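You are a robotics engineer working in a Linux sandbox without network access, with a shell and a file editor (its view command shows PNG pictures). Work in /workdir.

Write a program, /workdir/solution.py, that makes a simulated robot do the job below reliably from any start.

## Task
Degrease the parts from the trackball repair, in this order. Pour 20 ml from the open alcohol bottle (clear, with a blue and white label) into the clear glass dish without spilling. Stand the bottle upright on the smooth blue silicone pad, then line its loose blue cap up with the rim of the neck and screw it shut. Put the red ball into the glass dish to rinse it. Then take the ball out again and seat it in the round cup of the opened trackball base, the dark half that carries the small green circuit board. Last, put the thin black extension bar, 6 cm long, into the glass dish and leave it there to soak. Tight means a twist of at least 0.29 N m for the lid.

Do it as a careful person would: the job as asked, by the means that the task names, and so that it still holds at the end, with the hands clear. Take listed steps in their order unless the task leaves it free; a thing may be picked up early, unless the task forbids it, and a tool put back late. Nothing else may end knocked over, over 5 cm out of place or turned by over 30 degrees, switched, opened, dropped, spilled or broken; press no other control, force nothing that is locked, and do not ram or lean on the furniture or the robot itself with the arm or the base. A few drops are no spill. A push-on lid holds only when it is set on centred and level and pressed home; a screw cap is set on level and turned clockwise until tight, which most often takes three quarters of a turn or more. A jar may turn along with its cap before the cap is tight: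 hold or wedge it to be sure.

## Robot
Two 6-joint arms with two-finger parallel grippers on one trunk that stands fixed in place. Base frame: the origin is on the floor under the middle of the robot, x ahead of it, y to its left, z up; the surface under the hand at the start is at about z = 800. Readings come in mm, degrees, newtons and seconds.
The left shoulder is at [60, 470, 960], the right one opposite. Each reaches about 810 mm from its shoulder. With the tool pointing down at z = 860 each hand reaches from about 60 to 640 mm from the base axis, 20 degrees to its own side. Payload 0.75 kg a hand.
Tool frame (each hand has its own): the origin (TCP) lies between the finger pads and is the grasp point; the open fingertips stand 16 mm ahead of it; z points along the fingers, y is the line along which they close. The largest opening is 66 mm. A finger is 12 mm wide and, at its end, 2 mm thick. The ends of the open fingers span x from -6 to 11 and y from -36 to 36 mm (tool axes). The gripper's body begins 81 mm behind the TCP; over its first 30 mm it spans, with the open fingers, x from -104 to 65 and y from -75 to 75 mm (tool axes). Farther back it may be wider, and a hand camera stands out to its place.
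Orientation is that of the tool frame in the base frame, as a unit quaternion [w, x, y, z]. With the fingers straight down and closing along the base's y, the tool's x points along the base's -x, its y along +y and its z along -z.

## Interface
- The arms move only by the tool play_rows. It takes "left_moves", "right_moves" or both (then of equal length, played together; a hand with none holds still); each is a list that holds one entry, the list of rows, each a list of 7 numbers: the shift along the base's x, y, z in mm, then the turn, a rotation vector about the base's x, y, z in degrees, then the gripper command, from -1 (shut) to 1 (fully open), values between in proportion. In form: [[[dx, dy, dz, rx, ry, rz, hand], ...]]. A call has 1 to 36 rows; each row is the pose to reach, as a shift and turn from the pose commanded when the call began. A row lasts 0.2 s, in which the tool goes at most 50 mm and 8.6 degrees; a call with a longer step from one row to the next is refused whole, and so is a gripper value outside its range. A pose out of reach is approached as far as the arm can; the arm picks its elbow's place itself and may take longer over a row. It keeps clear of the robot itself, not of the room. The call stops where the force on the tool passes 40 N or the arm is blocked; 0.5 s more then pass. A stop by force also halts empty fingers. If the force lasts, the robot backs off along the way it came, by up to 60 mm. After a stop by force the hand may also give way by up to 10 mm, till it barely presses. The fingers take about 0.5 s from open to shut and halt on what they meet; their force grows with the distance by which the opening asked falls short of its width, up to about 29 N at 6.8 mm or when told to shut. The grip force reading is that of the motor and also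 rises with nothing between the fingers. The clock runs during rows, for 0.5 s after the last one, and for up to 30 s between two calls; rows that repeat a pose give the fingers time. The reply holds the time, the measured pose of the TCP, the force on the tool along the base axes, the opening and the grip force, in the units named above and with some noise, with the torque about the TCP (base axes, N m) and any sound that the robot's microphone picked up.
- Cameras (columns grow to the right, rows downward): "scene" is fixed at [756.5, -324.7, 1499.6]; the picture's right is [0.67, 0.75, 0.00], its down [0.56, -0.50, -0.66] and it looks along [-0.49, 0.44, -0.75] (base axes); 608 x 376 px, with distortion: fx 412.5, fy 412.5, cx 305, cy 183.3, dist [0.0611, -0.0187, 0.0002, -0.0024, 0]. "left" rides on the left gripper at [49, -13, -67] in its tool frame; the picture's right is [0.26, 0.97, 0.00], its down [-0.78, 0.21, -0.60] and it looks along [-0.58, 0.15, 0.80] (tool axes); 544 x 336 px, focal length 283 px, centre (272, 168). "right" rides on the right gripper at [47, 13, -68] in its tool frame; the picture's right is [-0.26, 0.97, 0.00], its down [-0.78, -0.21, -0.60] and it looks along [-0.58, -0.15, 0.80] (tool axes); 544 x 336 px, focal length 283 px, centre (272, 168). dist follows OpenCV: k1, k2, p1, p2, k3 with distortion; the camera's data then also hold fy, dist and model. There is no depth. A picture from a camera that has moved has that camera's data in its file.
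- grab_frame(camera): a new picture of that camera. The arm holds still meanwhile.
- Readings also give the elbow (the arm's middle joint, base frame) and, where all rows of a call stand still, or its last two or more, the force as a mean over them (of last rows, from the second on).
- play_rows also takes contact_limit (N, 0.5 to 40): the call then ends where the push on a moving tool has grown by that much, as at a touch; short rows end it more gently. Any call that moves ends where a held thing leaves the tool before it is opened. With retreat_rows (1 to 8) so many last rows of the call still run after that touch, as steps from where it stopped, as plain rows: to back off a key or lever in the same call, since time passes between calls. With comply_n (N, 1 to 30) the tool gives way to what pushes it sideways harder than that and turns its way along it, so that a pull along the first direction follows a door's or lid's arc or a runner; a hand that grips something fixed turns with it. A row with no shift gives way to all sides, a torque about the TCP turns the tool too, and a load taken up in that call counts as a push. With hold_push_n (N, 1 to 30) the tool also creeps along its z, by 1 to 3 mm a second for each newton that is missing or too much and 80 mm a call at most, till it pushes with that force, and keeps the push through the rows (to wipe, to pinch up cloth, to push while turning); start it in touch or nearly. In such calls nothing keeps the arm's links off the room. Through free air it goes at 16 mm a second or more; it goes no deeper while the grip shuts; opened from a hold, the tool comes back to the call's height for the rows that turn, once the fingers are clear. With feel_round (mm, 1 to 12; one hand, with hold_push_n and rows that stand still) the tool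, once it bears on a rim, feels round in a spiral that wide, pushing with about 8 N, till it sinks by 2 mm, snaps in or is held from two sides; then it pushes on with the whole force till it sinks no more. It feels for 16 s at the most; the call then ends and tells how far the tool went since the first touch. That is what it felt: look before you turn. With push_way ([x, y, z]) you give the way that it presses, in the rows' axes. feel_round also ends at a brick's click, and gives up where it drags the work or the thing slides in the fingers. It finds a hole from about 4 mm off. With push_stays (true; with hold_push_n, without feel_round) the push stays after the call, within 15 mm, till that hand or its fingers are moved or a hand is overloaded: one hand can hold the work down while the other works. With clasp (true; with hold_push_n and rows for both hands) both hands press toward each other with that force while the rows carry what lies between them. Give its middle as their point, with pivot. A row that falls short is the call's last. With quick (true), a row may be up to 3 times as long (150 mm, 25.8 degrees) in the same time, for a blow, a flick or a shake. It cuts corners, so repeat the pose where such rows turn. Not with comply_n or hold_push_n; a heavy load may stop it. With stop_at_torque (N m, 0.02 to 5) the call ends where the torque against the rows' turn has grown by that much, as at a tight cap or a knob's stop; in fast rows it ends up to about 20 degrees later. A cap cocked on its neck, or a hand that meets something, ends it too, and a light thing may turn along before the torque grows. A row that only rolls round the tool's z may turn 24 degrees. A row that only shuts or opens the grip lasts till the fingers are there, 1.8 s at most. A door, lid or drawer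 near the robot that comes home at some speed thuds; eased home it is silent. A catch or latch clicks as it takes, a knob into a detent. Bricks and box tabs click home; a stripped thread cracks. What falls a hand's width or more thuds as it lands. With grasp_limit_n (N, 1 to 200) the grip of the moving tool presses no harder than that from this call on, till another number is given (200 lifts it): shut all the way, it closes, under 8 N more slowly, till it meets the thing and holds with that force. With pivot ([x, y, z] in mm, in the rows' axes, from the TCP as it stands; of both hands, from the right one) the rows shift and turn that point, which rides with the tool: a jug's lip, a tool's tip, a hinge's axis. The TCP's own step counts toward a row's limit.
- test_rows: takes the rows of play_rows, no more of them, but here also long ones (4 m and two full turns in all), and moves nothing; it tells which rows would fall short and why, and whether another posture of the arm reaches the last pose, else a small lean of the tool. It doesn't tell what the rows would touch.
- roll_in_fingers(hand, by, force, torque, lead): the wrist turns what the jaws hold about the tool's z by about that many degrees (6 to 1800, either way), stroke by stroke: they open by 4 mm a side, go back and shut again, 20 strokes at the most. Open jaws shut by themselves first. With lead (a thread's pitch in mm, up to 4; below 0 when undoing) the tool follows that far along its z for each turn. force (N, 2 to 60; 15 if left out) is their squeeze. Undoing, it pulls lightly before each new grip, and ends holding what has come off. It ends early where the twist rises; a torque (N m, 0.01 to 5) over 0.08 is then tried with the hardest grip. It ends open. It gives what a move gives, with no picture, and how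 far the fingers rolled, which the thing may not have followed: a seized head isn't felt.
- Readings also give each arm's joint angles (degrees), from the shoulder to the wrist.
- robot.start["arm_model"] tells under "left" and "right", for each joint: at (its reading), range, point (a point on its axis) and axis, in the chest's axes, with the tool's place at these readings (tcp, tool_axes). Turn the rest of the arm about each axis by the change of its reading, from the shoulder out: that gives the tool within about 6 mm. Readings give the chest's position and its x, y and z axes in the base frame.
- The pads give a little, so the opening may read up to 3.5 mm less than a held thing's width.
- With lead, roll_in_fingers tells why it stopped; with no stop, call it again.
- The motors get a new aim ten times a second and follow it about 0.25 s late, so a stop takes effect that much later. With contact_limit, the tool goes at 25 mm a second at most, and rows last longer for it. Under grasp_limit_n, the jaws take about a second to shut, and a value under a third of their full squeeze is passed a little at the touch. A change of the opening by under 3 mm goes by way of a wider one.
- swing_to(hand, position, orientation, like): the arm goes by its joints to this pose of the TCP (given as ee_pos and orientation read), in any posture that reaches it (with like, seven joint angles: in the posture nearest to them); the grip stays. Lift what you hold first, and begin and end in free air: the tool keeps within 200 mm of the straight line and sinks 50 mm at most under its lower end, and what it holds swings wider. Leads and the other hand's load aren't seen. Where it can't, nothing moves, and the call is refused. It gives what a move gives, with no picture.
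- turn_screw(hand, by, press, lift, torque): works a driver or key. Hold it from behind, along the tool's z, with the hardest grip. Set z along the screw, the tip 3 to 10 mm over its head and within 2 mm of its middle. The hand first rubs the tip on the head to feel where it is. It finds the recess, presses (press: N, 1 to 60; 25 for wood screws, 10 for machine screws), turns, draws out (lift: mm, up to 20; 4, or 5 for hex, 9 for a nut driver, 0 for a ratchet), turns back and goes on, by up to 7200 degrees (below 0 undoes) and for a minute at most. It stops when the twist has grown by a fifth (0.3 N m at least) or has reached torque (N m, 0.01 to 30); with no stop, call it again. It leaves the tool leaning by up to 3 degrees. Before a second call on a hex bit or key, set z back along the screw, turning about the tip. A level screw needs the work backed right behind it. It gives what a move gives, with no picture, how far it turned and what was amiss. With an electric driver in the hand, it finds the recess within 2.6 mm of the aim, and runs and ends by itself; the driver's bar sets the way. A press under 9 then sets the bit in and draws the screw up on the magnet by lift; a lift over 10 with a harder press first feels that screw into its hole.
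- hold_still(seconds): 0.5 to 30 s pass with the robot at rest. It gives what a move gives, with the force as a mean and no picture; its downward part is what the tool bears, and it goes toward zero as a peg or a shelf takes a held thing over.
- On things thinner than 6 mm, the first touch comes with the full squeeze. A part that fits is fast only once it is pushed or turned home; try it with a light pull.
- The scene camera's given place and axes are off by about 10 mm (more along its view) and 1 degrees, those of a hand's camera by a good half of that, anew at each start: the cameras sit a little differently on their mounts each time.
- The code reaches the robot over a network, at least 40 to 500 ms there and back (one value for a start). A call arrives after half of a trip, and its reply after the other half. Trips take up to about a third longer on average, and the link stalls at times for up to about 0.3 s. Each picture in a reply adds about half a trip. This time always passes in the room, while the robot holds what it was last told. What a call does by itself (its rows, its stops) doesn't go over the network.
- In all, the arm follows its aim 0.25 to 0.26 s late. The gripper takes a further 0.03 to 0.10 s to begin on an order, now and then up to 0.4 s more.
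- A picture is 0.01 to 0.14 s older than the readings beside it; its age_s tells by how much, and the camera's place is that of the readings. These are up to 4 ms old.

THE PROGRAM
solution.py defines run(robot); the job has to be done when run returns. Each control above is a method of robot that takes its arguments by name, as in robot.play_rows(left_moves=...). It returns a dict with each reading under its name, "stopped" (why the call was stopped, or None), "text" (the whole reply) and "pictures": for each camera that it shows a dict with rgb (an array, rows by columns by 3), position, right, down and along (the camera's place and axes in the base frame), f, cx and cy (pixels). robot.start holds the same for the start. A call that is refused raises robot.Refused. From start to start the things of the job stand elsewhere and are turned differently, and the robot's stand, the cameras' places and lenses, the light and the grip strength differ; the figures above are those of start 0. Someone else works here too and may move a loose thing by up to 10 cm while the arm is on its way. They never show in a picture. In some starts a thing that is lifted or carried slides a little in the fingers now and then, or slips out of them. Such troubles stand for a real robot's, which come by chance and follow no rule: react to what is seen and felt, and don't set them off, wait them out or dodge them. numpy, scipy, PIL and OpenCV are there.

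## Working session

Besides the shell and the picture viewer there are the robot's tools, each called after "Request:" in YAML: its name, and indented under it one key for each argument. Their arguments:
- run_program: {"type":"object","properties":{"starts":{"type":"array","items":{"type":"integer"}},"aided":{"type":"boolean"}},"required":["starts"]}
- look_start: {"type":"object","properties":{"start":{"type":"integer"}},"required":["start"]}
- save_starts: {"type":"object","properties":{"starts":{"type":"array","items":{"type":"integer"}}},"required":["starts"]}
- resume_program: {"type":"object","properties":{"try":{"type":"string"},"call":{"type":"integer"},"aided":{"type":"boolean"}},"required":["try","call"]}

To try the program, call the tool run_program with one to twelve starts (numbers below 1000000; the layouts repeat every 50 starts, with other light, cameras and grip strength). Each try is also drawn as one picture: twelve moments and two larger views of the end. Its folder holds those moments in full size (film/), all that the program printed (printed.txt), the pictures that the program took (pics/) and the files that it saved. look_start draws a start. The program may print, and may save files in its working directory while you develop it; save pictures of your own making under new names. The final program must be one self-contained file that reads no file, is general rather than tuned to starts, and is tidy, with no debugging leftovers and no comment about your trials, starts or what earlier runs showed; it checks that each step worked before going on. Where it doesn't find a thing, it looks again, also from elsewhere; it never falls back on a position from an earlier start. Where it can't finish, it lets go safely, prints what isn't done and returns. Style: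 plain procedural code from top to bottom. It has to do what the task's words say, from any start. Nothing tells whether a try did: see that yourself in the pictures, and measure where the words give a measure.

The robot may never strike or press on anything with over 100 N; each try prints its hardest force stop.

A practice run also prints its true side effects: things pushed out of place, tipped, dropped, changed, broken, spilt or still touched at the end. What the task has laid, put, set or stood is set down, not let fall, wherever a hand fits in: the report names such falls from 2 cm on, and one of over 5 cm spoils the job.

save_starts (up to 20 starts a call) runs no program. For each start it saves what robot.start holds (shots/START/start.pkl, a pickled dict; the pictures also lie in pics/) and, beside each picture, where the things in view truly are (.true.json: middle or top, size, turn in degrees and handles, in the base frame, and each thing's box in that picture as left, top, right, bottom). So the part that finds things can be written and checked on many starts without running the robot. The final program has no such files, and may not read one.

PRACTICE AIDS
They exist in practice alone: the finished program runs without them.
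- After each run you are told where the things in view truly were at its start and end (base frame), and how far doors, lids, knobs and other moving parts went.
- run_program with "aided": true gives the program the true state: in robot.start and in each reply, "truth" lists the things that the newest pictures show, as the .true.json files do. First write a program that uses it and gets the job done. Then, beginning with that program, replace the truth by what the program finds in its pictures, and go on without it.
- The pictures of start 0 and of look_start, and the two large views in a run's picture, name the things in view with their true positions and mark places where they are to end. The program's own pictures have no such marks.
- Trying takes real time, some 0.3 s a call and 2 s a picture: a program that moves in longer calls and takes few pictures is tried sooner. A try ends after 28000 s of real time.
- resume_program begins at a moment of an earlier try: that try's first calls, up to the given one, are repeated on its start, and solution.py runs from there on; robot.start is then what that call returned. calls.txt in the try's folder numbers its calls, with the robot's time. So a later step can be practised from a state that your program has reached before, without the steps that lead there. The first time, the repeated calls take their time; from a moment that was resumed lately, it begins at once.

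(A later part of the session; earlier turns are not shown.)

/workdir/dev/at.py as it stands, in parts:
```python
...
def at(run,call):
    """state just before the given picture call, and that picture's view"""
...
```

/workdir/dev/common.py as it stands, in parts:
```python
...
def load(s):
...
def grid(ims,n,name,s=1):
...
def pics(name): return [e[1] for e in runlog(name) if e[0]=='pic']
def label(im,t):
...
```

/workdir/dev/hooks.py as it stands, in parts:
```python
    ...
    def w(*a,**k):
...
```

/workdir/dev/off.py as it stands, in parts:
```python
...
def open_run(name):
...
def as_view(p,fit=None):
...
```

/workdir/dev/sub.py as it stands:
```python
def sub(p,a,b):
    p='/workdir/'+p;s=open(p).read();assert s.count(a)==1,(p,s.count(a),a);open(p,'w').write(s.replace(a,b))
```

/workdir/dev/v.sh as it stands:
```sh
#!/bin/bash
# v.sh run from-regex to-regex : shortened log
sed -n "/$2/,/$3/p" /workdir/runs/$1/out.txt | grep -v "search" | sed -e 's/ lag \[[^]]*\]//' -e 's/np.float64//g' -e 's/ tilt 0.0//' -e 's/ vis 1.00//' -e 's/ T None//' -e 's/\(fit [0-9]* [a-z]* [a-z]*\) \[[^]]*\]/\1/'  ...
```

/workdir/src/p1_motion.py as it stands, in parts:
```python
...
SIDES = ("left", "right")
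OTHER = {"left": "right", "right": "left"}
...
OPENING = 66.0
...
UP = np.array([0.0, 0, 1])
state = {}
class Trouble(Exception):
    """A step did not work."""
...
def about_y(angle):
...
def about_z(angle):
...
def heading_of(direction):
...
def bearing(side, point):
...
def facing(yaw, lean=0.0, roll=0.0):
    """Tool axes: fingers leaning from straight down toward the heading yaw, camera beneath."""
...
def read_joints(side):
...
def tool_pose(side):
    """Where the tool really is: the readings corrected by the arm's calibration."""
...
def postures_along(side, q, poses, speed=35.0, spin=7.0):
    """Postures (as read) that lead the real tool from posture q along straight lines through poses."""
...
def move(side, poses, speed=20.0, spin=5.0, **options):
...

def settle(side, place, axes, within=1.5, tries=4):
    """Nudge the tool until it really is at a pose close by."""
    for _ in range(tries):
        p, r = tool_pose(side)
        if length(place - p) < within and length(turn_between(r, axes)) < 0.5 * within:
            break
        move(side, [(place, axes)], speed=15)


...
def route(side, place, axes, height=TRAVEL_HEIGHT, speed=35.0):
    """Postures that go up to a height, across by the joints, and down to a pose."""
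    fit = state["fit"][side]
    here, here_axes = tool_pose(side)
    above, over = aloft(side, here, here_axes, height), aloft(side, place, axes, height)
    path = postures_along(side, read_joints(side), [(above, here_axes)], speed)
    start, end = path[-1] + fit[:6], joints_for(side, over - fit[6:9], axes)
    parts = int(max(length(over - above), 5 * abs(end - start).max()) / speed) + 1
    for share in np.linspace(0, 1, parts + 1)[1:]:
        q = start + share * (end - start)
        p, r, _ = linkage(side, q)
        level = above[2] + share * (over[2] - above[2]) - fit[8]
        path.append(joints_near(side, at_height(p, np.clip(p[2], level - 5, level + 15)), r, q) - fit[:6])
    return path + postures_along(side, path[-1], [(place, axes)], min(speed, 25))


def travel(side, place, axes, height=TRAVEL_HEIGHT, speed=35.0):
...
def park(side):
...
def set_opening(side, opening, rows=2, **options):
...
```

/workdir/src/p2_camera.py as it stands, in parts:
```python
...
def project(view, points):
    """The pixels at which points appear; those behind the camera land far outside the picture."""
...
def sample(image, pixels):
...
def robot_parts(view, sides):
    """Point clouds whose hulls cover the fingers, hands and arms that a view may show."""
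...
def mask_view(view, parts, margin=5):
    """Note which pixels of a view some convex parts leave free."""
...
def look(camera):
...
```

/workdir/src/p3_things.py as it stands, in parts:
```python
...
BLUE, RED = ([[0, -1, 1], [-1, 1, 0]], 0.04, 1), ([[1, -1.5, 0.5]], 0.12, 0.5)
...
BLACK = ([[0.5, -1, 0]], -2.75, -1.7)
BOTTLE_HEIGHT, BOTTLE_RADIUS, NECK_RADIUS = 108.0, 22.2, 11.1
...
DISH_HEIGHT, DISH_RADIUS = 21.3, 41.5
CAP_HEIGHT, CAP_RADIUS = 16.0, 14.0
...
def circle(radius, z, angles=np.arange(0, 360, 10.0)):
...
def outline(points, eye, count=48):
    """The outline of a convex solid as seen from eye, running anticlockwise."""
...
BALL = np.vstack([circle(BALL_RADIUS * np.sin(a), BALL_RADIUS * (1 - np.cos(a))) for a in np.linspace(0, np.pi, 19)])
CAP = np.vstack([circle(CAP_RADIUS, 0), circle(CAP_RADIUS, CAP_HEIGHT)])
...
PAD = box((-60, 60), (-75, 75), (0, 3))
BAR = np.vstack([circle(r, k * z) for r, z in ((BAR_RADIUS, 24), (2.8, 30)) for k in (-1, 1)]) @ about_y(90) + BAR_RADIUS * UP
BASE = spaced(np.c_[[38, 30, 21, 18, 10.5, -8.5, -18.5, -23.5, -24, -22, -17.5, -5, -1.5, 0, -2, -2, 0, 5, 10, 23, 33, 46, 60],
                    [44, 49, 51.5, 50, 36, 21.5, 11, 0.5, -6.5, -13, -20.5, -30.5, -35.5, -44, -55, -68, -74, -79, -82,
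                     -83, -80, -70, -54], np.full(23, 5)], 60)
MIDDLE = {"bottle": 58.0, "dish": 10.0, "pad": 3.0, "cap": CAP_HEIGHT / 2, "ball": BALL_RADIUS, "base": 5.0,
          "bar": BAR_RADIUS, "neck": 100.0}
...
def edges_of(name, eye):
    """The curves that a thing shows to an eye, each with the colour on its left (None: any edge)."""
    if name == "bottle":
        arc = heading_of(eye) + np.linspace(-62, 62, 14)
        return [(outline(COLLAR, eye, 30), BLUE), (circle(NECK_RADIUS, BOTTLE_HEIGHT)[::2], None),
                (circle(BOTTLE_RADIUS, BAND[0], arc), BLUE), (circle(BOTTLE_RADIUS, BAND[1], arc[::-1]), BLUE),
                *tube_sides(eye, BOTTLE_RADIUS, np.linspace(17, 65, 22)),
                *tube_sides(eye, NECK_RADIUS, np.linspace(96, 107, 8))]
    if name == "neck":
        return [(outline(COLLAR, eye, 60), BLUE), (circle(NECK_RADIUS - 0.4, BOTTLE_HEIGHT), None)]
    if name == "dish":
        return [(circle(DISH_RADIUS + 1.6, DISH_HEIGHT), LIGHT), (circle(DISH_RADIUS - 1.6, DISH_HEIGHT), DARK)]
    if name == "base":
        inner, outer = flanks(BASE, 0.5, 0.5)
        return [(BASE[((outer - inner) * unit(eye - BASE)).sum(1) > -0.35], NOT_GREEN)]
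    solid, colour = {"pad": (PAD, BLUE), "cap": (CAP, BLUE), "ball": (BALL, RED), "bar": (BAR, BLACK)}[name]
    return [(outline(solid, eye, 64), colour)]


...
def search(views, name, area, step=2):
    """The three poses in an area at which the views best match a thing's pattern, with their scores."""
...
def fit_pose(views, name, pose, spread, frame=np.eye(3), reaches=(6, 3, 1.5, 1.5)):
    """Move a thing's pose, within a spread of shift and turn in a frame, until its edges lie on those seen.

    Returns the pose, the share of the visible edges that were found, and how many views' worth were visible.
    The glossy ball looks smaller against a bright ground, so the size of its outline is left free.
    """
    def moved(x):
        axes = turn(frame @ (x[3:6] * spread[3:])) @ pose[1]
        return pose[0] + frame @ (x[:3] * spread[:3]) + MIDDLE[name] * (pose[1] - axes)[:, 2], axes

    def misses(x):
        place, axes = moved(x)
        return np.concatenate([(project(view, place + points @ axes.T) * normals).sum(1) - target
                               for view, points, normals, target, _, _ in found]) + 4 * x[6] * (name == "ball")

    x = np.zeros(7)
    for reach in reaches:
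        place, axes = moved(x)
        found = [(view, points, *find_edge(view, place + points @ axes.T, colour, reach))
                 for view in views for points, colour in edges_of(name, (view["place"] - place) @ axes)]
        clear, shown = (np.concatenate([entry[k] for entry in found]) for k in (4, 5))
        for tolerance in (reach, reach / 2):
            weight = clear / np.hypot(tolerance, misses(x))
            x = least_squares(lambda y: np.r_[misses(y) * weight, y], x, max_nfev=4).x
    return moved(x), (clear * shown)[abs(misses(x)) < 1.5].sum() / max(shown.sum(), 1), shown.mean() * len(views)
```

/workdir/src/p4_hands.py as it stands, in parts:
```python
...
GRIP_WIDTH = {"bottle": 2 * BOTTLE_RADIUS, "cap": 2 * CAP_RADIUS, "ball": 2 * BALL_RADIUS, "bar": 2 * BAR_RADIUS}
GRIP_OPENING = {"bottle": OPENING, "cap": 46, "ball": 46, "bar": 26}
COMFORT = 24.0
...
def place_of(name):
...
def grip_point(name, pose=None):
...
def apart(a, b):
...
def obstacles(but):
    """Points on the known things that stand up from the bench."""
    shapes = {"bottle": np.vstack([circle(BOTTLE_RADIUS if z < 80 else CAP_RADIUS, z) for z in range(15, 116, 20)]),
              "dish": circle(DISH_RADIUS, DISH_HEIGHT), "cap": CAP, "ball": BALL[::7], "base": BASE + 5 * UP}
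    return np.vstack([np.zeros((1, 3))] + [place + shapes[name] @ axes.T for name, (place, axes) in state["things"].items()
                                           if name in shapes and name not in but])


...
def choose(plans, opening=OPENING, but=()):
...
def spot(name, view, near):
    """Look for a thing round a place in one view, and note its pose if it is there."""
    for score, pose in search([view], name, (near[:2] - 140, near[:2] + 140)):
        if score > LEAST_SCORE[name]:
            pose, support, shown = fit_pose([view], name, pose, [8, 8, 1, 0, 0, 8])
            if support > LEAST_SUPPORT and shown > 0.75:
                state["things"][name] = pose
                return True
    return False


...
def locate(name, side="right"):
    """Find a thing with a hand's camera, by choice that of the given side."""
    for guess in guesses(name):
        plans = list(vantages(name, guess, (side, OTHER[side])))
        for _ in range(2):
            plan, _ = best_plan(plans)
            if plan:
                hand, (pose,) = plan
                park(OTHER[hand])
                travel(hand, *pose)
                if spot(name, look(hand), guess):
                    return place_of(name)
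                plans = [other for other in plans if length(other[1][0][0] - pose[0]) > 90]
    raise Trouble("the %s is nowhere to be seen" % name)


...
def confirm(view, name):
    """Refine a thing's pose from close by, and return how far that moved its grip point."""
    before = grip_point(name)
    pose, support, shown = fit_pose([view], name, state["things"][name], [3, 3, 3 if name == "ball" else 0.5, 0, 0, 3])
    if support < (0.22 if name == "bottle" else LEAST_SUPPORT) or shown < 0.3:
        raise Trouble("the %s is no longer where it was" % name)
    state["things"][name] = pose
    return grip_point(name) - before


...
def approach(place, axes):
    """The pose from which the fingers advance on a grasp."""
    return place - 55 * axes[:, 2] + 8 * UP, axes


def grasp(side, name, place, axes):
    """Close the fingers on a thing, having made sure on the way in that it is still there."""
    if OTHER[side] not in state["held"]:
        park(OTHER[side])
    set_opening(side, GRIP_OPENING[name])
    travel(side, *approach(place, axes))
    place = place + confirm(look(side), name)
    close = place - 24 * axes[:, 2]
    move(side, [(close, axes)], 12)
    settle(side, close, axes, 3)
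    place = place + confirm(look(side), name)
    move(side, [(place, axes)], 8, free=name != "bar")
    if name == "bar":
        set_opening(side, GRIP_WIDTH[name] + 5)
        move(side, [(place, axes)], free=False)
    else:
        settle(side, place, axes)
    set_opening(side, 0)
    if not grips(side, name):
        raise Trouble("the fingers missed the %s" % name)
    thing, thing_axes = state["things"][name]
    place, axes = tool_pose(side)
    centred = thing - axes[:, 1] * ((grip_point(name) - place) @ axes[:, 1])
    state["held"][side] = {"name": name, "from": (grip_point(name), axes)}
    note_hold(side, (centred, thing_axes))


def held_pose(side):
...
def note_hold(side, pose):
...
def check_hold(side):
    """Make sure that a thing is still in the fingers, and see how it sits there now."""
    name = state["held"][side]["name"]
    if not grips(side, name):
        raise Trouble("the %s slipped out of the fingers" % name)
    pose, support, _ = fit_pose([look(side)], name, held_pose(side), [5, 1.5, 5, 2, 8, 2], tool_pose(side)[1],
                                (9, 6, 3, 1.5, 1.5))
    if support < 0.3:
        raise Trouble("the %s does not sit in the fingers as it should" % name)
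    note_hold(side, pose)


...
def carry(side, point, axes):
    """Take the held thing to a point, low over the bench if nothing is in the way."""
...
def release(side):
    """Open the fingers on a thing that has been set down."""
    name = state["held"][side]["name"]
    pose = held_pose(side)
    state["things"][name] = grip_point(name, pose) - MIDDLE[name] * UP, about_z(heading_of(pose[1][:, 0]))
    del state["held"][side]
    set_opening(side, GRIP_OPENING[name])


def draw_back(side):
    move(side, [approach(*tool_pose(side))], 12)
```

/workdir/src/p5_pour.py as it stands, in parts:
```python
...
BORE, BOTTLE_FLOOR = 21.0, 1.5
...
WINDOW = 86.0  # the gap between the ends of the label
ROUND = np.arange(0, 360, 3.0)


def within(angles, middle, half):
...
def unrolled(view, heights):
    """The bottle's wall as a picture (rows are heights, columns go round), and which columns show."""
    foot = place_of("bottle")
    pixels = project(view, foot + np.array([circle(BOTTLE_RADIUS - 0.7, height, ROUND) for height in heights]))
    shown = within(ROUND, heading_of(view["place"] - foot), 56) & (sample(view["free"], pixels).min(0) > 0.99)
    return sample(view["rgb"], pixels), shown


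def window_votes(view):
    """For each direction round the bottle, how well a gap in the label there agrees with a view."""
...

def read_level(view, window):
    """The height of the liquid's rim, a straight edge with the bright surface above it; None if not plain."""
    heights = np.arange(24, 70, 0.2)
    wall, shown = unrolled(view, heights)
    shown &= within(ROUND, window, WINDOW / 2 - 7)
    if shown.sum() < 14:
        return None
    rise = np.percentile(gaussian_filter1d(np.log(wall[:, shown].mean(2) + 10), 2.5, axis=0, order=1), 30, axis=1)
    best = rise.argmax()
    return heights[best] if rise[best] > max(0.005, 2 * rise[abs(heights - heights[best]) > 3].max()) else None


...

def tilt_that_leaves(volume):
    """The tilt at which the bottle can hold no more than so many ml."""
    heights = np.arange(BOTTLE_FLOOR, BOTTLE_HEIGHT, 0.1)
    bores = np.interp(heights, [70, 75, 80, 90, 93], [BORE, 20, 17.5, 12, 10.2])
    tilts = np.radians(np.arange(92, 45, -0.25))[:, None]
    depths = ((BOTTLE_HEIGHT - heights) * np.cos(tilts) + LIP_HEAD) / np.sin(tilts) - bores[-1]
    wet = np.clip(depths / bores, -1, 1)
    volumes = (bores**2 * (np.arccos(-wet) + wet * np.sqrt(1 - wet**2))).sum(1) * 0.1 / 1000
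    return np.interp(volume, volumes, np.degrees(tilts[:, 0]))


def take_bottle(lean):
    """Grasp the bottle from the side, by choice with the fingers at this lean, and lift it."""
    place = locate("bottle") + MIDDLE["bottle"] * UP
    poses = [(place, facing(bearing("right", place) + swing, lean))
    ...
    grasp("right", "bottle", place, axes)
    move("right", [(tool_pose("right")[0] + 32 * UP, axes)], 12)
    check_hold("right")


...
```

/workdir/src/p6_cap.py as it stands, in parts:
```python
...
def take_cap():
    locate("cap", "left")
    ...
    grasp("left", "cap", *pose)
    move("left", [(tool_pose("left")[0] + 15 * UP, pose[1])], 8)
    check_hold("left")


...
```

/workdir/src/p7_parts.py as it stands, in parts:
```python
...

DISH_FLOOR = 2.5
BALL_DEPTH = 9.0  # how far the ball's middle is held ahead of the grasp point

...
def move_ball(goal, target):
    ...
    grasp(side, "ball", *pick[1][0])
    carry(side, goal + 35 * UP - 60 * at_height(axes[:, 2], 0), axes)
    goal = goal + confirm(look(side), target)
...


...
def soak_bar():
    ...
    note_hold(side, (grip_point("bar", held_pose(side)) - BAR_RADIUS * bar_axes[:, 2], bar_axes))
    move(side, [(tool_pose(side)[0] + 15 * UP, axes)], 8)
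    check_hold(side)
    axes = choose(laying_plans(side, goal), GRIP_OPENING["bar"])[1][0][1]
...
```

```bash
cd /workdir && sed -i "s/if 'centre' not in t or n in.*/if 'centre' not in t or n not in('glass dish','trackball base','battery tester','small white dish','blue silicone pad','trackball top shell','grey and purple screwdriver','green grid mat'): continue/" dev/s.py && python3 dev/s.py 019 | grep moved: ; dev/v.sh 019_start3 "stand_bottle" "> 2[0-9][0-9] .* clear" | grep -v "^>" | head -40; cd dev; python3 -c "
from at import *
ims=[]
for r,lo,hi in (('019_start8',48,67),('019_start3',115,137)):
  for p in pics(r):
    if lo<=p['call']<=hi:
        v=at(r,p['call']);w,sh=unrolled(v,np.arange(90,10,-.4));h=heading_of(v['place']-place_of('bottle'));k=int(round(h/3));w=np.roll(w*(0.6+.4*sh[None,:,None]),25-k,1)[:,:50]
        im=cv2.resize(u8(w),(230,400),interpolation=cv2.INTER_CUBIC);T=v['truth']['alcohol bottle']['yaw']+90
        ims.append(label(im,'%d %s h%d w%d T%d'%(p['call'],p['cam'][0],h%360,state.get('window',-1)%360,T%360)));print(p['call'],read_level(v,T),end='; ')
grid(ims,7,'a')
"
```

```text
   moved: 329 carry glass dish [5 3 0]; 337 carry trackball base [-5 16  0]; 477 soak_bar glass dish [5 5 0]; 479 soak_bar glass dish [1 3 0]; 490 carry glass dish [-4 -5  0]; 506 soak_bar glass dish [-5 -5  0]; 521 carry glass dish [7 4 0]
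   moved: 329 carry glass dish [30 32  0]; 340 carry glass dish [-2 -2  7]; 341 carry glass dish [ 1  1 -3]; 343 carry glass dish [ 1  0 -3]; 369 carry battery tester [5 0 0]
   moved: 267 carry trackball base [-2 -3  0]; 301 carry glass dish [-5  2  0]
  room 9.8 right choose stand_bottle
  fit 111 bottle r moved [1.3 1.7 -0.6] tilt 0.4 sup 0.49 vis 0.75 err [3.5 1.1 0.1] T 0
  fit 112 bottle r moved [0.0 0.0 -0.0] tilt 0.7 sup 0.45 vis 0.75 err [3.6 0.1 -1.0] T 1
  @ 115  right [412.5 179.5 859.8] q [58 61 46 46 23 -57] F [-6.4 -9.8 7.3] M [-0.34 0.23 0.32] gap 40.2
< release bottle[408 174 858]/2/-139.0 -> bottle[410 176 857]/0/-139.0
  fit 119 bottle r moved [1.2 -0.7 0.7] sup 0.65 err [3.5 0.4 -0.8] T 0
  fit 122 bottle r moved [-0.0 0.1 0.3] sup 0.60 err [3.5 0.6 -0.5] T 0
  fit 127 bottle l moved [0.8 -0.4 0.3] sup 0.73 err [4.3 0.1 -0.2] T 0
  fit 132 bottle r moved [-0.9 0.1 0.2] sup 0.81 err [3.4 0.2 -0.0] T 0
  room 12.6 left choose measure_fill
  fit 137 bottle l moved [0.9 0.4 -0.0] sup 0.59 err [4.4 0.6 -0.0] T 0
  room 0.0 None choose measure_fill
  TROUBLE 137 measure_fill no hand can get there
  TROUBLE 137 pour no hand can get there
  fit 145 bottle r moved [1.2 -0.1 0.8] sup 0.65 err [3.6 0.5 -0.7] T 0
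  fit 148 bottle r moved [0.1 0.9 -0.3] sup 0.64 err [3.7 1.4 -0.9] T 0
  fit 153 bottle l moved [0.2 -1.3 0.7] sup 0.71 err [3.9 0.1 -0.2] T 0
  fit 158 bottle r moved [-0.5 0.0 0.2] sup 0.71 err [3.4 0.2 0.0] T 0
  room 12.5 left choose measure_fill
  fit 163 bottle l moved [1.3 0.4 0.2] sup 0.59 err [4.7 0.5 0.2] T 0
  room 18.1 right choose measure_fill
  fit 168 bottle r moved [-1.6 -0.7 -0.3] sup 0.61 err [3.1 -0.2 -0.1] T 0
  room 0.0 None choose measure_fill
  TROUBLE 168 measure_fill no hand can get there
  TROUBLE 168 pour no hand can get there
  fit 176 bottle r moved [1.3 -0.9 0.4] sup 0.68 err [4.4 0.9 -1.1] T 0
  fit 181 bottle l moved [-0.5 -0.9 0.9] sup 0.76 err [3.9 0.0 -0.2] T 0
  fit 184 bottle l moved [0.1 -0.4 0.1] sup 0.72 err [4.0 -0.4 -0.2] T 0
  fit 189 bottle r moved [-0.7 0.7 -0.0] sup 0.62 err [3.3 0.3 -0.2] T 0
  fit 192 bottle r moved [0.1 -0.4 0.1] sup 0.74 err [3.4 -0.1 -0.1] T 0
  room 23.8 right choose measure_fill
  fit 195 bottle r moved [-0.0 0.1 0.1] sup 0.60 err [3.4 -0.1 -0.0] T 0
  room 12.2 left choose measure_fill
  fit 200 bottle l moved [1.5 0.4 0.2] sup 0.57 err [4.9 0.4 0.1] T 0
  TROUBLE 200 measure_fill the level in the bottle cannot be read
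  TROUBLE 200 pour the level in the bottle cannot be read
50 None; 53 None; 56 None; 59 None; 62 None; 67 None; 119 None; 122 None; 127 None; 132 None; 137 None; 
```

View /workdir/view/a.png

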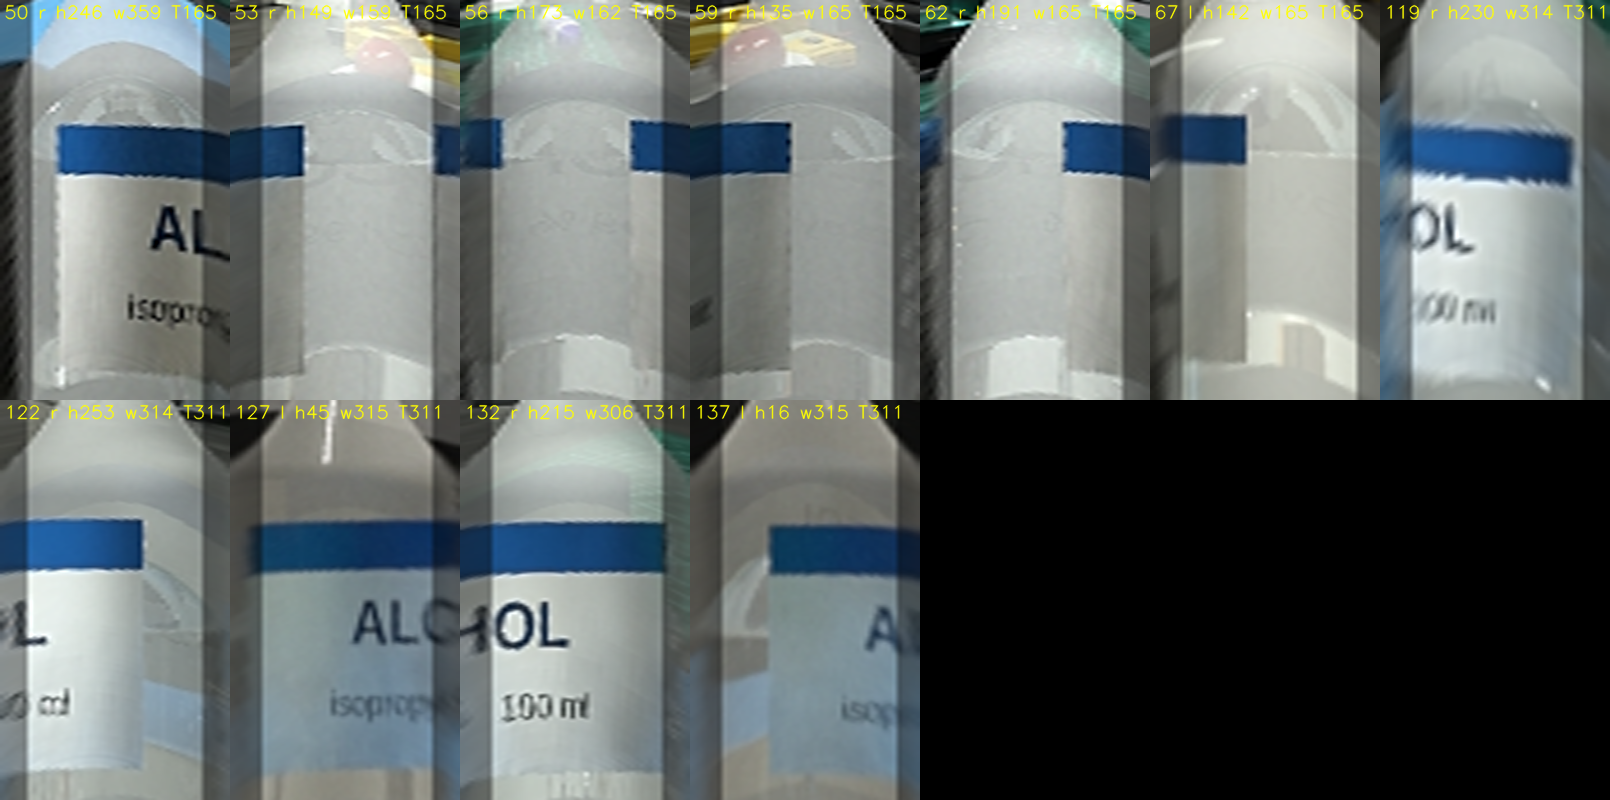

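```bash
cd /workdir/dev && python3 tr.py 019_start8 326 331 left ball dish; python3 tr.py 019_start5 328 338 left ball base; python3 tr.py 019_start9 263 267 left ball base;  python3 tr.py 019_start9 296 302 right bar dish; ./v.sh 019_start5 "> 3[89][0-9] .* soak_bar" "TROUBLE" 150 | head -24; grep "search 4[01][0-9] dish" ../runs/019_start5/out.txt | head -3
```

```text
326 2 [429.1 -73.4 827.8] aim- [ 3.7 -7.1 29.4] F [-1  1 -4] g 46.4 ball [428 -79 821]/0/-146.0 dish [429 -80 811]/0/124.0
327 2 [427.1 -71.7 824.5] aim- [ 1.7 -2.3 20.7] F [ 12 -14   0] g 46.2 ball [427 -79 822]/1/-146.0 dish [429 -80 812]/1/125.0
328 2 [426.4 -70.2 824.1] aim- [ 2.3 -3.9 21.1] F [ 10 -13   1] g 30.4 ball [426 -66 821]/34/-125.0 dish [428 -79 811]/0/125.0
329 16 [577.9 100.4 836.9] aim- [ 3.4 -2.1 18. ] F [12 -7  0] g 30.4 ball [577 103 833]/48/-110.0 dish [459 -48 811]/0/119.0
331 5 [591.6  53.1 858.5] aim- [ 1.3 -5.1 10.8] F [-26  14   2] g 30.4 ball [590  55 855]/49/-111.0 dish [459 -48 811]/0/119.0
328 2 [ 326.9 -143.1  828.9] aim- [ 3.8 -3.7 21.7] F [  2 -10   0] g 32.4 ball [ 321 -147  822]/1/-2.0 base [591  45 807]/None/-90.0
329 23 [586.2  96.1 854.5] aim- [ 6.6 -1.8 32.4] F [ 24 -11  -5] g 32.4 ball [581  89 846]/18/-7.0 base [591  45 807]/None/-90.0
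331 5 [598.3  47.5 866.2] aim- [ 0.9 -3.9 12.9] F [-26  14   2] g 32.4 ball [593  41 857]/18/-7.0 base [591  45 807]/None/-90.0
333 4 [600.6  52.1 851.3] aim- [ 1.7 -0.2  7.8] F [ 6 -3  4] g 32.4 ball [595  45 842]/18/-7.0 base [591  45 807]/None/-90.0
334 2 [597.7  50.2 847.3] aim- [ 0.7 -3.4 12.2] F [ 9 -4  2] g 32.4 ball [592  43 838]/18/-7.0 base [591  45 807]/None/-90.0
335 3 [598.7  49.5 843.8] aim- [-0.8 -2.6  4.1] F [3 0 6] g 32.4 ball [593  42 835]/19/-7.0 base [591  45 807]/None/-90.0
336 2 [597.3  49.7 839.6] aim- [ 0.6 -2.9  8.3] F [-21  12   4] g 46.4 ball [591  45 824]/26/-6.0 base [591  45 807]/None/-90.0
337 7 [586.   91.4 870.6] aim- [ 3.9 -0.6 33.7] F [ 22 -13  -6] g 46.4 ball [586  60 824]/23/-2.0 base [586  60 807]/None/-87.0
338 36 [552.9  32.  971. ] aim- [-2.1 -1.8 32.6] F [ 20 -17   1] g 46.4 ball [586  60 824]/23/-2.0 base [586  60 807]/None/-87.0
263 0 [ 244.7  378.7 1064.7] aim- [-0.1 -0.1  4.5] F [ 3 -1 -1] g 45.8 ball [591  45 838]/47/-154.0 base [591  45 807]/None/-90.0
264 0 [ 244.7  378.7 1064.7] aim- [-0.1 -0.1  4.5] F [ 2 -1  1] g 45.8 ball [593  46 846]/47/-154.0 base [591  45 807]/None/-90.0
265 0 [ 244.7  378.7 1064.7] aim- [-0.1 -0.1  4.5] F [ 3 -1 -1] g 45.8 ball [592  46 837]/47/-154.0 base [591  45 807]/None/-90.0
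266 0 [ 244.6  378.7 1064.8] aim- [ 0.  -0.1  4.4] F [ 2 -2  0] g 45.8 ball [591  45 824]/49/-149.0 base [591  45 807]/None/-90.0
267 0 [ 244.6  378.7 1064.8] aim- [ 0.  -0.1  4.4] F [ 3 -2  0] g 45.8 ball [589  42 824]/49/-148.0 base [589  42 807]/None/-89.0
298 5 [ 354.1 -163.4  832. ] aim- [ 0.7 -0.8  0.9] F [3 2 5] g 7.3 bar [ 364 -156  817]/88/-13.0 dish [ 362 -157  811]/0/-152.0
299 2 [ 353.8 -163.8  828.1] aim- [-0.5  0.4  1.2] F [2 1 5] g 7.3 bar [ 364 -157  813]/88/-14.0 dish [ 362 -157  811]/0/-152.0
300 4 [ 352.9 -163.6  822.5] aim- [ 0.2 -0.4 -1.5] F [ 0 -2 10] g 7.3 bar [ 363 -157  808]/90/-14.0 dish [ 362 -157  811]/0/-152.0
301 2 [ 353.3 -163.5  822. ] aim- [-0.2 -0.5 -1. ] F [ 0 -2 10] g 26.0 bar [ 357 -155  808]/90/-14.0 dish [ 357 -155  811]/0/-153.0
302 7 [ 346.4 -186.8  884.4] aim- [ 2.  -0.5 13. ] F [10  9 -4] g 26.2 bar [ 356 -156  808]/90/-14.0 dish [ 356 -156  811]/0/-153.0
  search 402 dish 1 0.99[332 -142] 0.38[634 -48] 0.36[642 116]
  search 404 dish 1 0.51[332 -142] 0.21[444 -54] 0.21[384 -52]
  search 406 dish 1 0.62[332 -142] 0.27[266 -240] 0.24[252 -150]
```

```bash
cd /workdir/dev && ./v.sh 019_start8 "> .* seat_ball" "TROUBLE" 170 | head -18; python3 tr.py 019_start8 321 326 left ball dish; python3 -c "
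from at import *
P=[p for p in pics('019_start8') if 318<=p['call']<=332]
grid([label(p['rgb'],p['call']) for p in P[-3:]],3,'a')
"
```

```text
> 311 649.9 seat_ball
  fit 313 base r moved [0.8 -2.9 0.0] sup 0.71 vis 0.76 err [3.8 2.1 0.0]
  fit 315 ball r moved [1.9 0.1 0.0] sup 0.97 err [0.7 1.5 1.0] T 0
  room 14.4 right move_ball seat_ball
  room 3.6 right move_ball seat_ball
  room 8.6 left move_ball seat_ball
  room 19.1 left move_ball seat_ball
> grasp left ball lean 28 swing -35
  fit 320 ball l moved [0.2 0.5 -0.2] sup 0.95 err [0.9 1.9 0.8] T 0
  fit 322 ball l moved [0.1 -0.1 0.0] sup 0.88 err [1.0 1.8 0.8] T 0
  @ 328  left [426.4 -70.2 824.1] err [-2.4 3.2 -5.9] [0.8 0.9 -0.0] q [-52 60 41 -18 60 46] F [10.2 -12.6 0.8] M [0.08 0.10 -0.06] gap 30.4
    ball[426 -66 821]/34/-125.0
> 328 686.8 carry left
  room 13.5 left carry w
  fit 330 base l moved [-1.8 -2.3 0.0] sup 0.35 vis 0.54 err [2.0 -0.3 0.0]
  fit 332 ball l moved [1.0 -1.5 -2.7] tilt 16.0 sup 0.08 vis 0.58 err [4.6 -10.4 0.9] T 49
  TROUBLE 332 seat_ball the ball does not sit in the fingers as it should
> 349 729.3 seat_ball
321 4 [429.1 -62.7 851.9] aim- [ 2.9 -4.1  9.2] F [-17  20   1] g 46.4 ball [428 -79 821]/0/-146.0 dish [429 -80 811]/0/124.0
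323 5 [429.2 -70.8 829.6] aim- [ 2.1 -5.2  9. ] F [-9 12  4] g 46.4 ball [428 -79 821]/0/-146.0 dish [429 -80 811]/0/124.0
324 2 [429.3 -71.3 828.4] aim- [ 1.5 -5.5  9.7] F [-20  27   2] g 46.4 ball [428 -79 821]/0/-146.0 dish [429 -80 811]/0/124.0
325 2 [428.7 -72.4 827.1] aim- [ 0.7 -4.9 10. ] F [-10  13   3] g 46.4 ball [428 -79 821]/0/-146.0 dish [429 -80 811]/0/124.0
326 2 [429.1 -73.4 827.8] aim- [ 3.7 -7.1 29.4] F [-1  1 -4] g 46.4 ball [428 -79 821]/0/-146.0 dish [429 -80 811]/0/124.0
```

View /workdir/view/a.png

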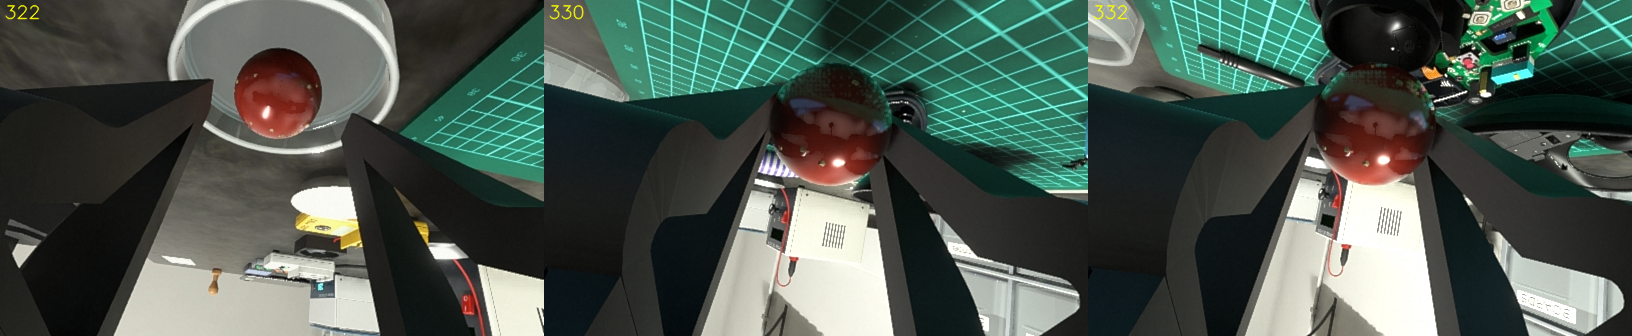

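```bash
cd /workdir/dev && cat > lev2.py <<'E'
from at import *
import os
D=pickle.load(open('/tmp/lev.pkl','rb')) if os.path.exists('/tmp/lev.pkl') else {}
H=np.arange(24,70,.2)
for d in sorted(glob.glob('/workdir/runs/*')):
    r=d.split('/')[-1]
    if int(r[:3])<16 or r in D or not os.path.exists(d+'/states.pkl'): continue
    L,_=open_run(r);S=pickle.load(open(d+'/states.pkl','rb'));D[r]=[]
    for p in [e[1] for e in L if e[0]=='pic' and e[1]['tag']=='measure_fill']:
        if p['call'] not in S: continue
        st,rd,tr=pickle.loads(S[p['call']]);state.update(st);v=as_view(p)
        if v['place'][2]>990 or 'alcohol bottle' not in tr: continue
        ft=place_of('bottle');px=project(v,ft+np.array([circle(21.5,h,ROUND) for h in H]))
        D[r].append(dict(call=p['call'],wall=sample(v['rgb'],px),free=sample(v['free'],px).min(0)>.99,h=heading_of(v['place']-ft),w=tr['alcohol bottle']['yaw']+90,full='rest' not in st))
pickle.dump(D,open('/tmp/lev.pkl','wb'))
def feats(w):
    g=np.log(w.mean(2)+10)
    d1=gaussian_filter1d(g,2.5,axis=0,order=1);d2=-gaussian_filter1d(g-g.mean(0),2.5,axis=0,order=2)
    P=lambda a:np.percentile(a,30,axis=1)
    return {'step':P(d1),'ridge':P(2.5*d2),'mix':P(d1+2.5*d2),'mix5':P(d1+5*d2),'sum':np.maximum(P(d1),0)+np.maximum(P(4*d2),0)}
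if __name__=='__main__':
  seen=set()
  for r,V in D.items():
    for v in V:
        sh=v['free']&within(ROUND,v['h'],62)&within(ROUND,v['w'],38)
        key=(r[4:],v['full'],round(v['h']/25))
        if sh.sum()<6 or key in seen or (sys.argv[1:] and r[:3]<sys.argv[1]): continue
        seen.add(key);o=[]
        for k,s in feats(v['wall'][:,sh]).items():
            b=s.argmax();o.append('%s %.1f %2.0f/%.0f'%(k,H[b],1e3*s[b],1e3*s[abs(H-H[b])>3].max()))
        print(r,v['call'],'F' if v['full'] else ' ',sh.sum(),' | '.join(o))
E
python3 lev2.py
```

```text
016_start5 50 F 25 step 57.8  4/1 | ridge 58.6  2/1 | mix 58.2  5/2 | mix5 58.4  7/2 | sum 57.8  4/2
016_start5 53 F 24 step 57.4  2/0 | ridge 24.4  2/2 | mix 58.0  3/1 | mix5 58.4  6/2 | sum 24.4  3/3
016_start5 56   24 step 58.2 13/0 | ridge 58.8  5/1 | mix 58.4 16/1 | mix5 58.6 21/1 | sum 58.8 17/1
016_start5 101   25 step 58.2 18/1 | ridge 58.8  7/1 | mix 58.4 20/1 | mix5 58.6 26/1 | sum 58.6 23/1
017_start5 119   25 step 56.8  2/2 | ridge 42.0  2/1 | mix 41.0  2/2 | mix5 57.2  4/3 | sum 42.0  3/2
017_start8 50 F 19 step 57.6  5/1 | ridge 58.4  6/1 | mix 58.0  9/1 | mix5 58.2 14/2 | sum 58.4 10/1
017_start8 53 F 25 step 59.8  2/1 | ridge 57.8  6/1 | mix 57.6  4/1 | mix5 57.8  9/1 | sum 57.8 10/1
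017_start8 56 F 25 step 57.8  2/1 | ridge 58.4  5/0 | mix 58.2  4/1 | mix5 58.2  8/1 | sum 58.4  8/1
017_start8 59 F 23 step 57.4  3/1 | ridge 58.2  3/0 | mix 57.8  5/1 | mix5 58.0  7/1 | sum 58.2  5/1
017_start8 62 F 25 step 58.0  4/1 | ridge 58.2  2/1 | mix 58.2  5/1 | mix5 58.2  6/1 | sum 58.2  5/1
017_start8 67   25 step 57.6  5/1 | ridge 58.4  9/0 | mix 58.0 10/1 | mix5 58.2 19/1 | sum 58.4 15/1
017_start8 131   25 step 44.0  3/1 | ridge 24.0  3/2 | mix 44.4  3/2 | mix5 24.0  5/5 | sum 24.0  5/3
017_start8 134   24 step 43.2  4/1 | ridge 43.6  4/0 | mix 43.6  6/1 | mix5 43.8 10/1 | sum 43.6  7/1
017_start8 137   19 step 43.0  5/1 | ridge 43.6  5/0 | mix 43.4  8/1 | mix5 43.4 11/1 | sum 43.6  8/1
018_start5 122   25 step 45.8  4/1 | ridge 46.4  2/1 | mix 45.8  4/2 | mix5 46.6  6/3 | sum 46.2  4/2
018_start8 50 F 6 step 58.0 15/2 | ridge 58.4  8/1 | mix 58.2 19/3 | mix5 58.4 27/3 | sum 58.4 20/3
019_start3 52 F 7 step 57.6 21/1 | ridge 58.4 10/1 | mix 58.0 25/2 | mix5 58.2 32/4 | sum 58.2 26/2
019_start3 56   25 step 58.0 31/2 | ridge 58.8 16/2 | mix 58.4 39/2 | mix5 58.6 51/4 | sum 58.6 45/4
019_start3 122   14 step 43.2  6/1 | ridge 43.8  9/1 | mix 43.4 11/2 | mix5 43.6 22/2 | sum 43.8 14/2
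019_start3 137   12 step 43.4 27/1 | ridge 44.2 11/2 | mix 43.8 33/2 | mix5 44.0 42/3 | sum 43.8 34/2
019_start3 148   11 step 43.0  5/2 | ridge 43.6  7/2 | mix 43.4 10/2 | mix5 43.4 19/2 | sum 43.4 12/3
019_start9 53 F 25 step 25.6  1/1 | ridge 58.0  1/0 | mix 57.6  2/1 | mix5 58.0  4/2 | sum 58.0  2/1
019_start9 56   25 step 58.4  5/2 | ridge 58.8  1/1 | mix 58.6  6/2 | mix5 58.8  7/2 | sum 58.4  6/2
```

```bash
cd /workdir/dev && python3 - <<'E'
from sub import sub
P='src/p1_motion.py'
sub(P,'''    path = postures_along(side, read_joints(side), [(above, here_axes)], speed)
    start''','''    path = postures_along(side, read_joints(side), [(above, here_axes)], speed)
    path += path[-1:] * 3  # the arm trails its aim, and would cut the corner
    start''')
sub(P,'def settle(side, place, axes, within=1.5, tries=4):','def settle(side, place, axes, within=2.5, tries=2):')
P='src/p3_things.py'
sub(P,'(clear * shown)[abs(misses(x)) < 1.5].sum()','(clear * shown)[abs(misses(x)) < (1.5 if name == "bottle" else 2.5)].sum()')
sub(P,'''    solid, colour = {"pad": (PAD, BLUE), "cap": (CAP, BLUE), "ball": (BALL, RED), "bar": (BAR, BLACK)}[name]
    return [(outline(solid, eye, 64), colour)]''','''    return [(outline(SOLIDS[name], eye, 64), {"pad": BLUE, "cap": BLUE, "ball": RED, "bar": BLACK}[name])]''')
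sub(P,'''MIDDLE = {"bottle"''','''SOLIDS = {"bottle": np.vstack([circle(BOTTLE_RADIUS if z < 80 else CAP_RADIUS, z) for z in range(0, 116, 19)]),
          "dish": circle(DISH_RADIUS, DISH_HEIGHT), "pad": PAD, "cap": CAP, "ball": BALL, "base": BASE + 5 * UP, "bar": BAR}
MIDDLE = {"bottle"''')
P='src/p4_hands.py'
sub(P,'''    shapes = {"bottle": np.vstack([circle(BOTTLE_RADIUS if z < 80 else CAP_RADIUS, z) for z in range(15, 116, 20)]),
              "dish": circle(DISH_RADIUS, DISH_HEIGHT), "cap": CAP, "ball": BALL[::7], "base": BASE + 5 * UP}
    return np.vstack([np.zeros((1, 3))] + [place + shapes[name] @ axes.T for name, (place, axes) in state["things"].items()
                                           if name in shapes and name not in but])''','''    return np.vstack([place + SOLIDS[name] @ axes.T for name, (place, axes) in state["things"].items()
                      if name not in ("pad", "bar", *but)])''')
sub(P,'''                travel(hand, *pose)
                if spot''','''                travel(hand, *pose)
                set_opening(hand, OPENING)
                if spot''')
sub(P,'''    for score, pose in search([view], name, (near[:2] - 140, near[:2] + 140)):
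''','''    candidates = search([view], name, (near[:2] - 140, near[:2] + 140))
    for score, pose in sorted(candidates, key=lambda found: apart(found[1][0], near) / 2000 - found[0]):
''')
sub(P,'''    before = grip_point(name)
''','''    before = grip_point(name)
    loads = [held_pose(side)[0] + SOLIDS[held["name"]] @ held_pose(side)[1].T for side, held in state["held"].items()]
    mask_view(view, robot_parts(view, SIDES) + loads)
''')
sub(P,'return place - 55 * axes[:, 2] + 8 * UP, axes','return place - 50 * axes[:, 2] + 14 * UP, axes')
sub(P,'''    close = place - 24 * axes[:, 2]
    move(side, [(close, axes)], 12)
    settle(side, close, axes, 3)
''','''    move(side, [(place - 24 * axes[:, 2] + 4 * UP if name == "bottle" else place - 12 * axes[:, 2] + 14 * UP, axes)], 10)
''')
sub(P,'''    move(side, [(place, axes)], 8, free=name != "bar")''','''    move(side, [(place, axes)], 6, free=name != "bar")''')
sub(P,'''    else:
        settle(side, place, axes)
''','''    else:
        settle(side, place, axes, 3)
''')
sub(P,'''    pose, support, _ = fit_pose([look(side)], name, held_pose(side), [5, 1.5, 5, 2, 8, 2], tool_pose(side)[1],
                                (9, 6, 3, 1.5, 1.5))
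    if support < 0.3:
        raise Trouble("the %s does not sit in the fingers as it should" % name)
    note_hold(side, pose)
''','''    view, (place, thing_axes), axes = look(side), held_pose(side), tool_pose(side)[1]
    fits = []
    for slide in [np.zeros(3), *circle(10, 0)[::6] @ axes.T[[0, 2, 1]]]:
        fits.append(fit_pose([view], name, (place + slide, thing_axes), [5, 1.5, 5, 2, 8, 2], axes, (7, 4, 2, 1.5)))
        if fits[-1][1] > 0.4:
            break
    pose, support, _ = max(fits, key=lambda fit: fit[1])
    if support < 0.25:
        raise Trouble("the %s does not sit in the fingers as it should" % name)
    note_hold(side, pose)
''')
sub(P,'''def draw_back(side):
    move(side, [approach(*tool_pose(side))], 12)
''','''def lift(side, height):
    place, axes = tool_pose(side)
    move(side, [(place + height * UP, axes)], 8)


def draw_back(side):
    pose = approach(*tool_pose(side))
    lift(side, 16)
    move(side, [pose], 12)
''')
sub(P,'''    del state["held"][side]
    set_opening(side, GRIP_OPENING[name])''','''    del state["held"][side]
    set_opening(side, GRIP_OPENING[name] if name != "bar" else 2 * GRIP_WIDTH[name])''')
sub(P,'"ball": 46, "bar": 26}','"ball": 43, "bar": 24}')
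P='src/p5_pour.py'
s=open('/workdir/'+P).read()
a=s.index('def read_level');b=s.index('def tilt_that')
s=s[:a]+'''def level_votes(view, window):
    """For each height, the signs of the liquid's rim: a straight bright line, or an edge with light above it."""
    wall, shown = unrolled(view, LEVELS)
    shown &= within(ROUND, window, WINDOW / 2 - 5)
    if shown.sum() < 7:
        return 0
    light = np.log(wall[:, shown].mean(2) + 10)
    edge, line = (gaussian_filter1d(light - light.mean(0), 2.5, axis=0, order=k) for k in (1, 2))
    return np.maximum(np.percentile(edge - 5 * line, 30, axis=1), 0) * min(shown.sum() / 14, 1)


def level_plans(target, headings):
    """Poses from which a hand's camera looks at the bottle's side, a little from above."""
    for heading in headings:
        eye = target + 165 * about_z(heading) @ about_y(-22)[:, 0]
        for lean, swing in ((34, 0), (24, 0), (50, 0), (50, 25), (50, -25)):
            axes = facing(heading + 180 + swing, lean)
            yield from ((side, [(eye - axes @ state["mount"][side][0], axes)], heading) for side in ("right", "left"))


def measure_fill():
    """How many ml the standing bottle holds, read through the gap in its label."""
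    target = locate("bottle") + 50 * UP
    windows, levels, tried = np.zeros(len(ROUND)), np.zeros(len(LEVELS)), []
    for lead in (3.5, 3, 2.5, 2.2, 2, 1.8, 1.6):
        window = state.get("window", bearing("right", target) + 180)
        headings = window + np.array([0, 20, -20, 35, -35, 50, -50, 65, -65, 80, -80])
        side, (pose,), heading = choose(level_plans(target, [h for h in headings if not within(np.array(tried), h, 12).any()]))
        park(OTHER[side])
        set_opening(side, OPENING)
        travel(side, *pose)
        view = look(side)
        confirm(view, "bottle")
        tried.append(heading)
        windows += window_votes(view)
        state["window"] = ROUND[windows.argmax()]
        levels += level_votes(view, state["window"])
        level = LEVELS[levels.argmax()]
        if levels.max() > max(0.006, lead * levels[abs(LEVELS - level) > 3].max()):
            return np.pi * BORE**2 * (level - BOTTLE_FLOOR) / 1000
    raise Trouble("the level in the bottle cannot be read")


'''+s[b:]
open('/workdir/'+P,'w').write(s)
sub(P,'ROUND = np.arange(0, 360, 3.0)\n','ROUND, LEVELS = np.arange(0, 360, 3.0), np.arange(28, 70, 0.2)\n')
sub(P,'- foot), 56)','- foot), 60)')
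sub(P,'''    move("right", [(tool_pose("right")[0] + 32 * UP, axes)], 12)
''','''    lift("right", 30)
''')
P='src/p6_cap.py'
sub(P,'''    move("left", [(tool_pose("left")[0] + 15 * UP, pose[1])], 8)
''','''    lift("left", 15)
''')
P='src/p7_parts.py'
sub(P,'DISH_FLOOR = 2.5','DISH_FLOOR = 4.0')
sub(P,'BALL_DEPTH = 9.0','BALL_DEPTH = 10.0')
sub(P,'''    carry(side, goal + 35 * UP - 60''','''    lift(side, 28)
    carry(side, goal + 42 * UP - 60''')
sub(P,'''    move(side, [(tool_pose(side)[0] + 15 * UP, axes)], 8)
''','''    lift(side, 20)
''')
E
cd ..; dev/mk.sh
```

```text
(no output)
```

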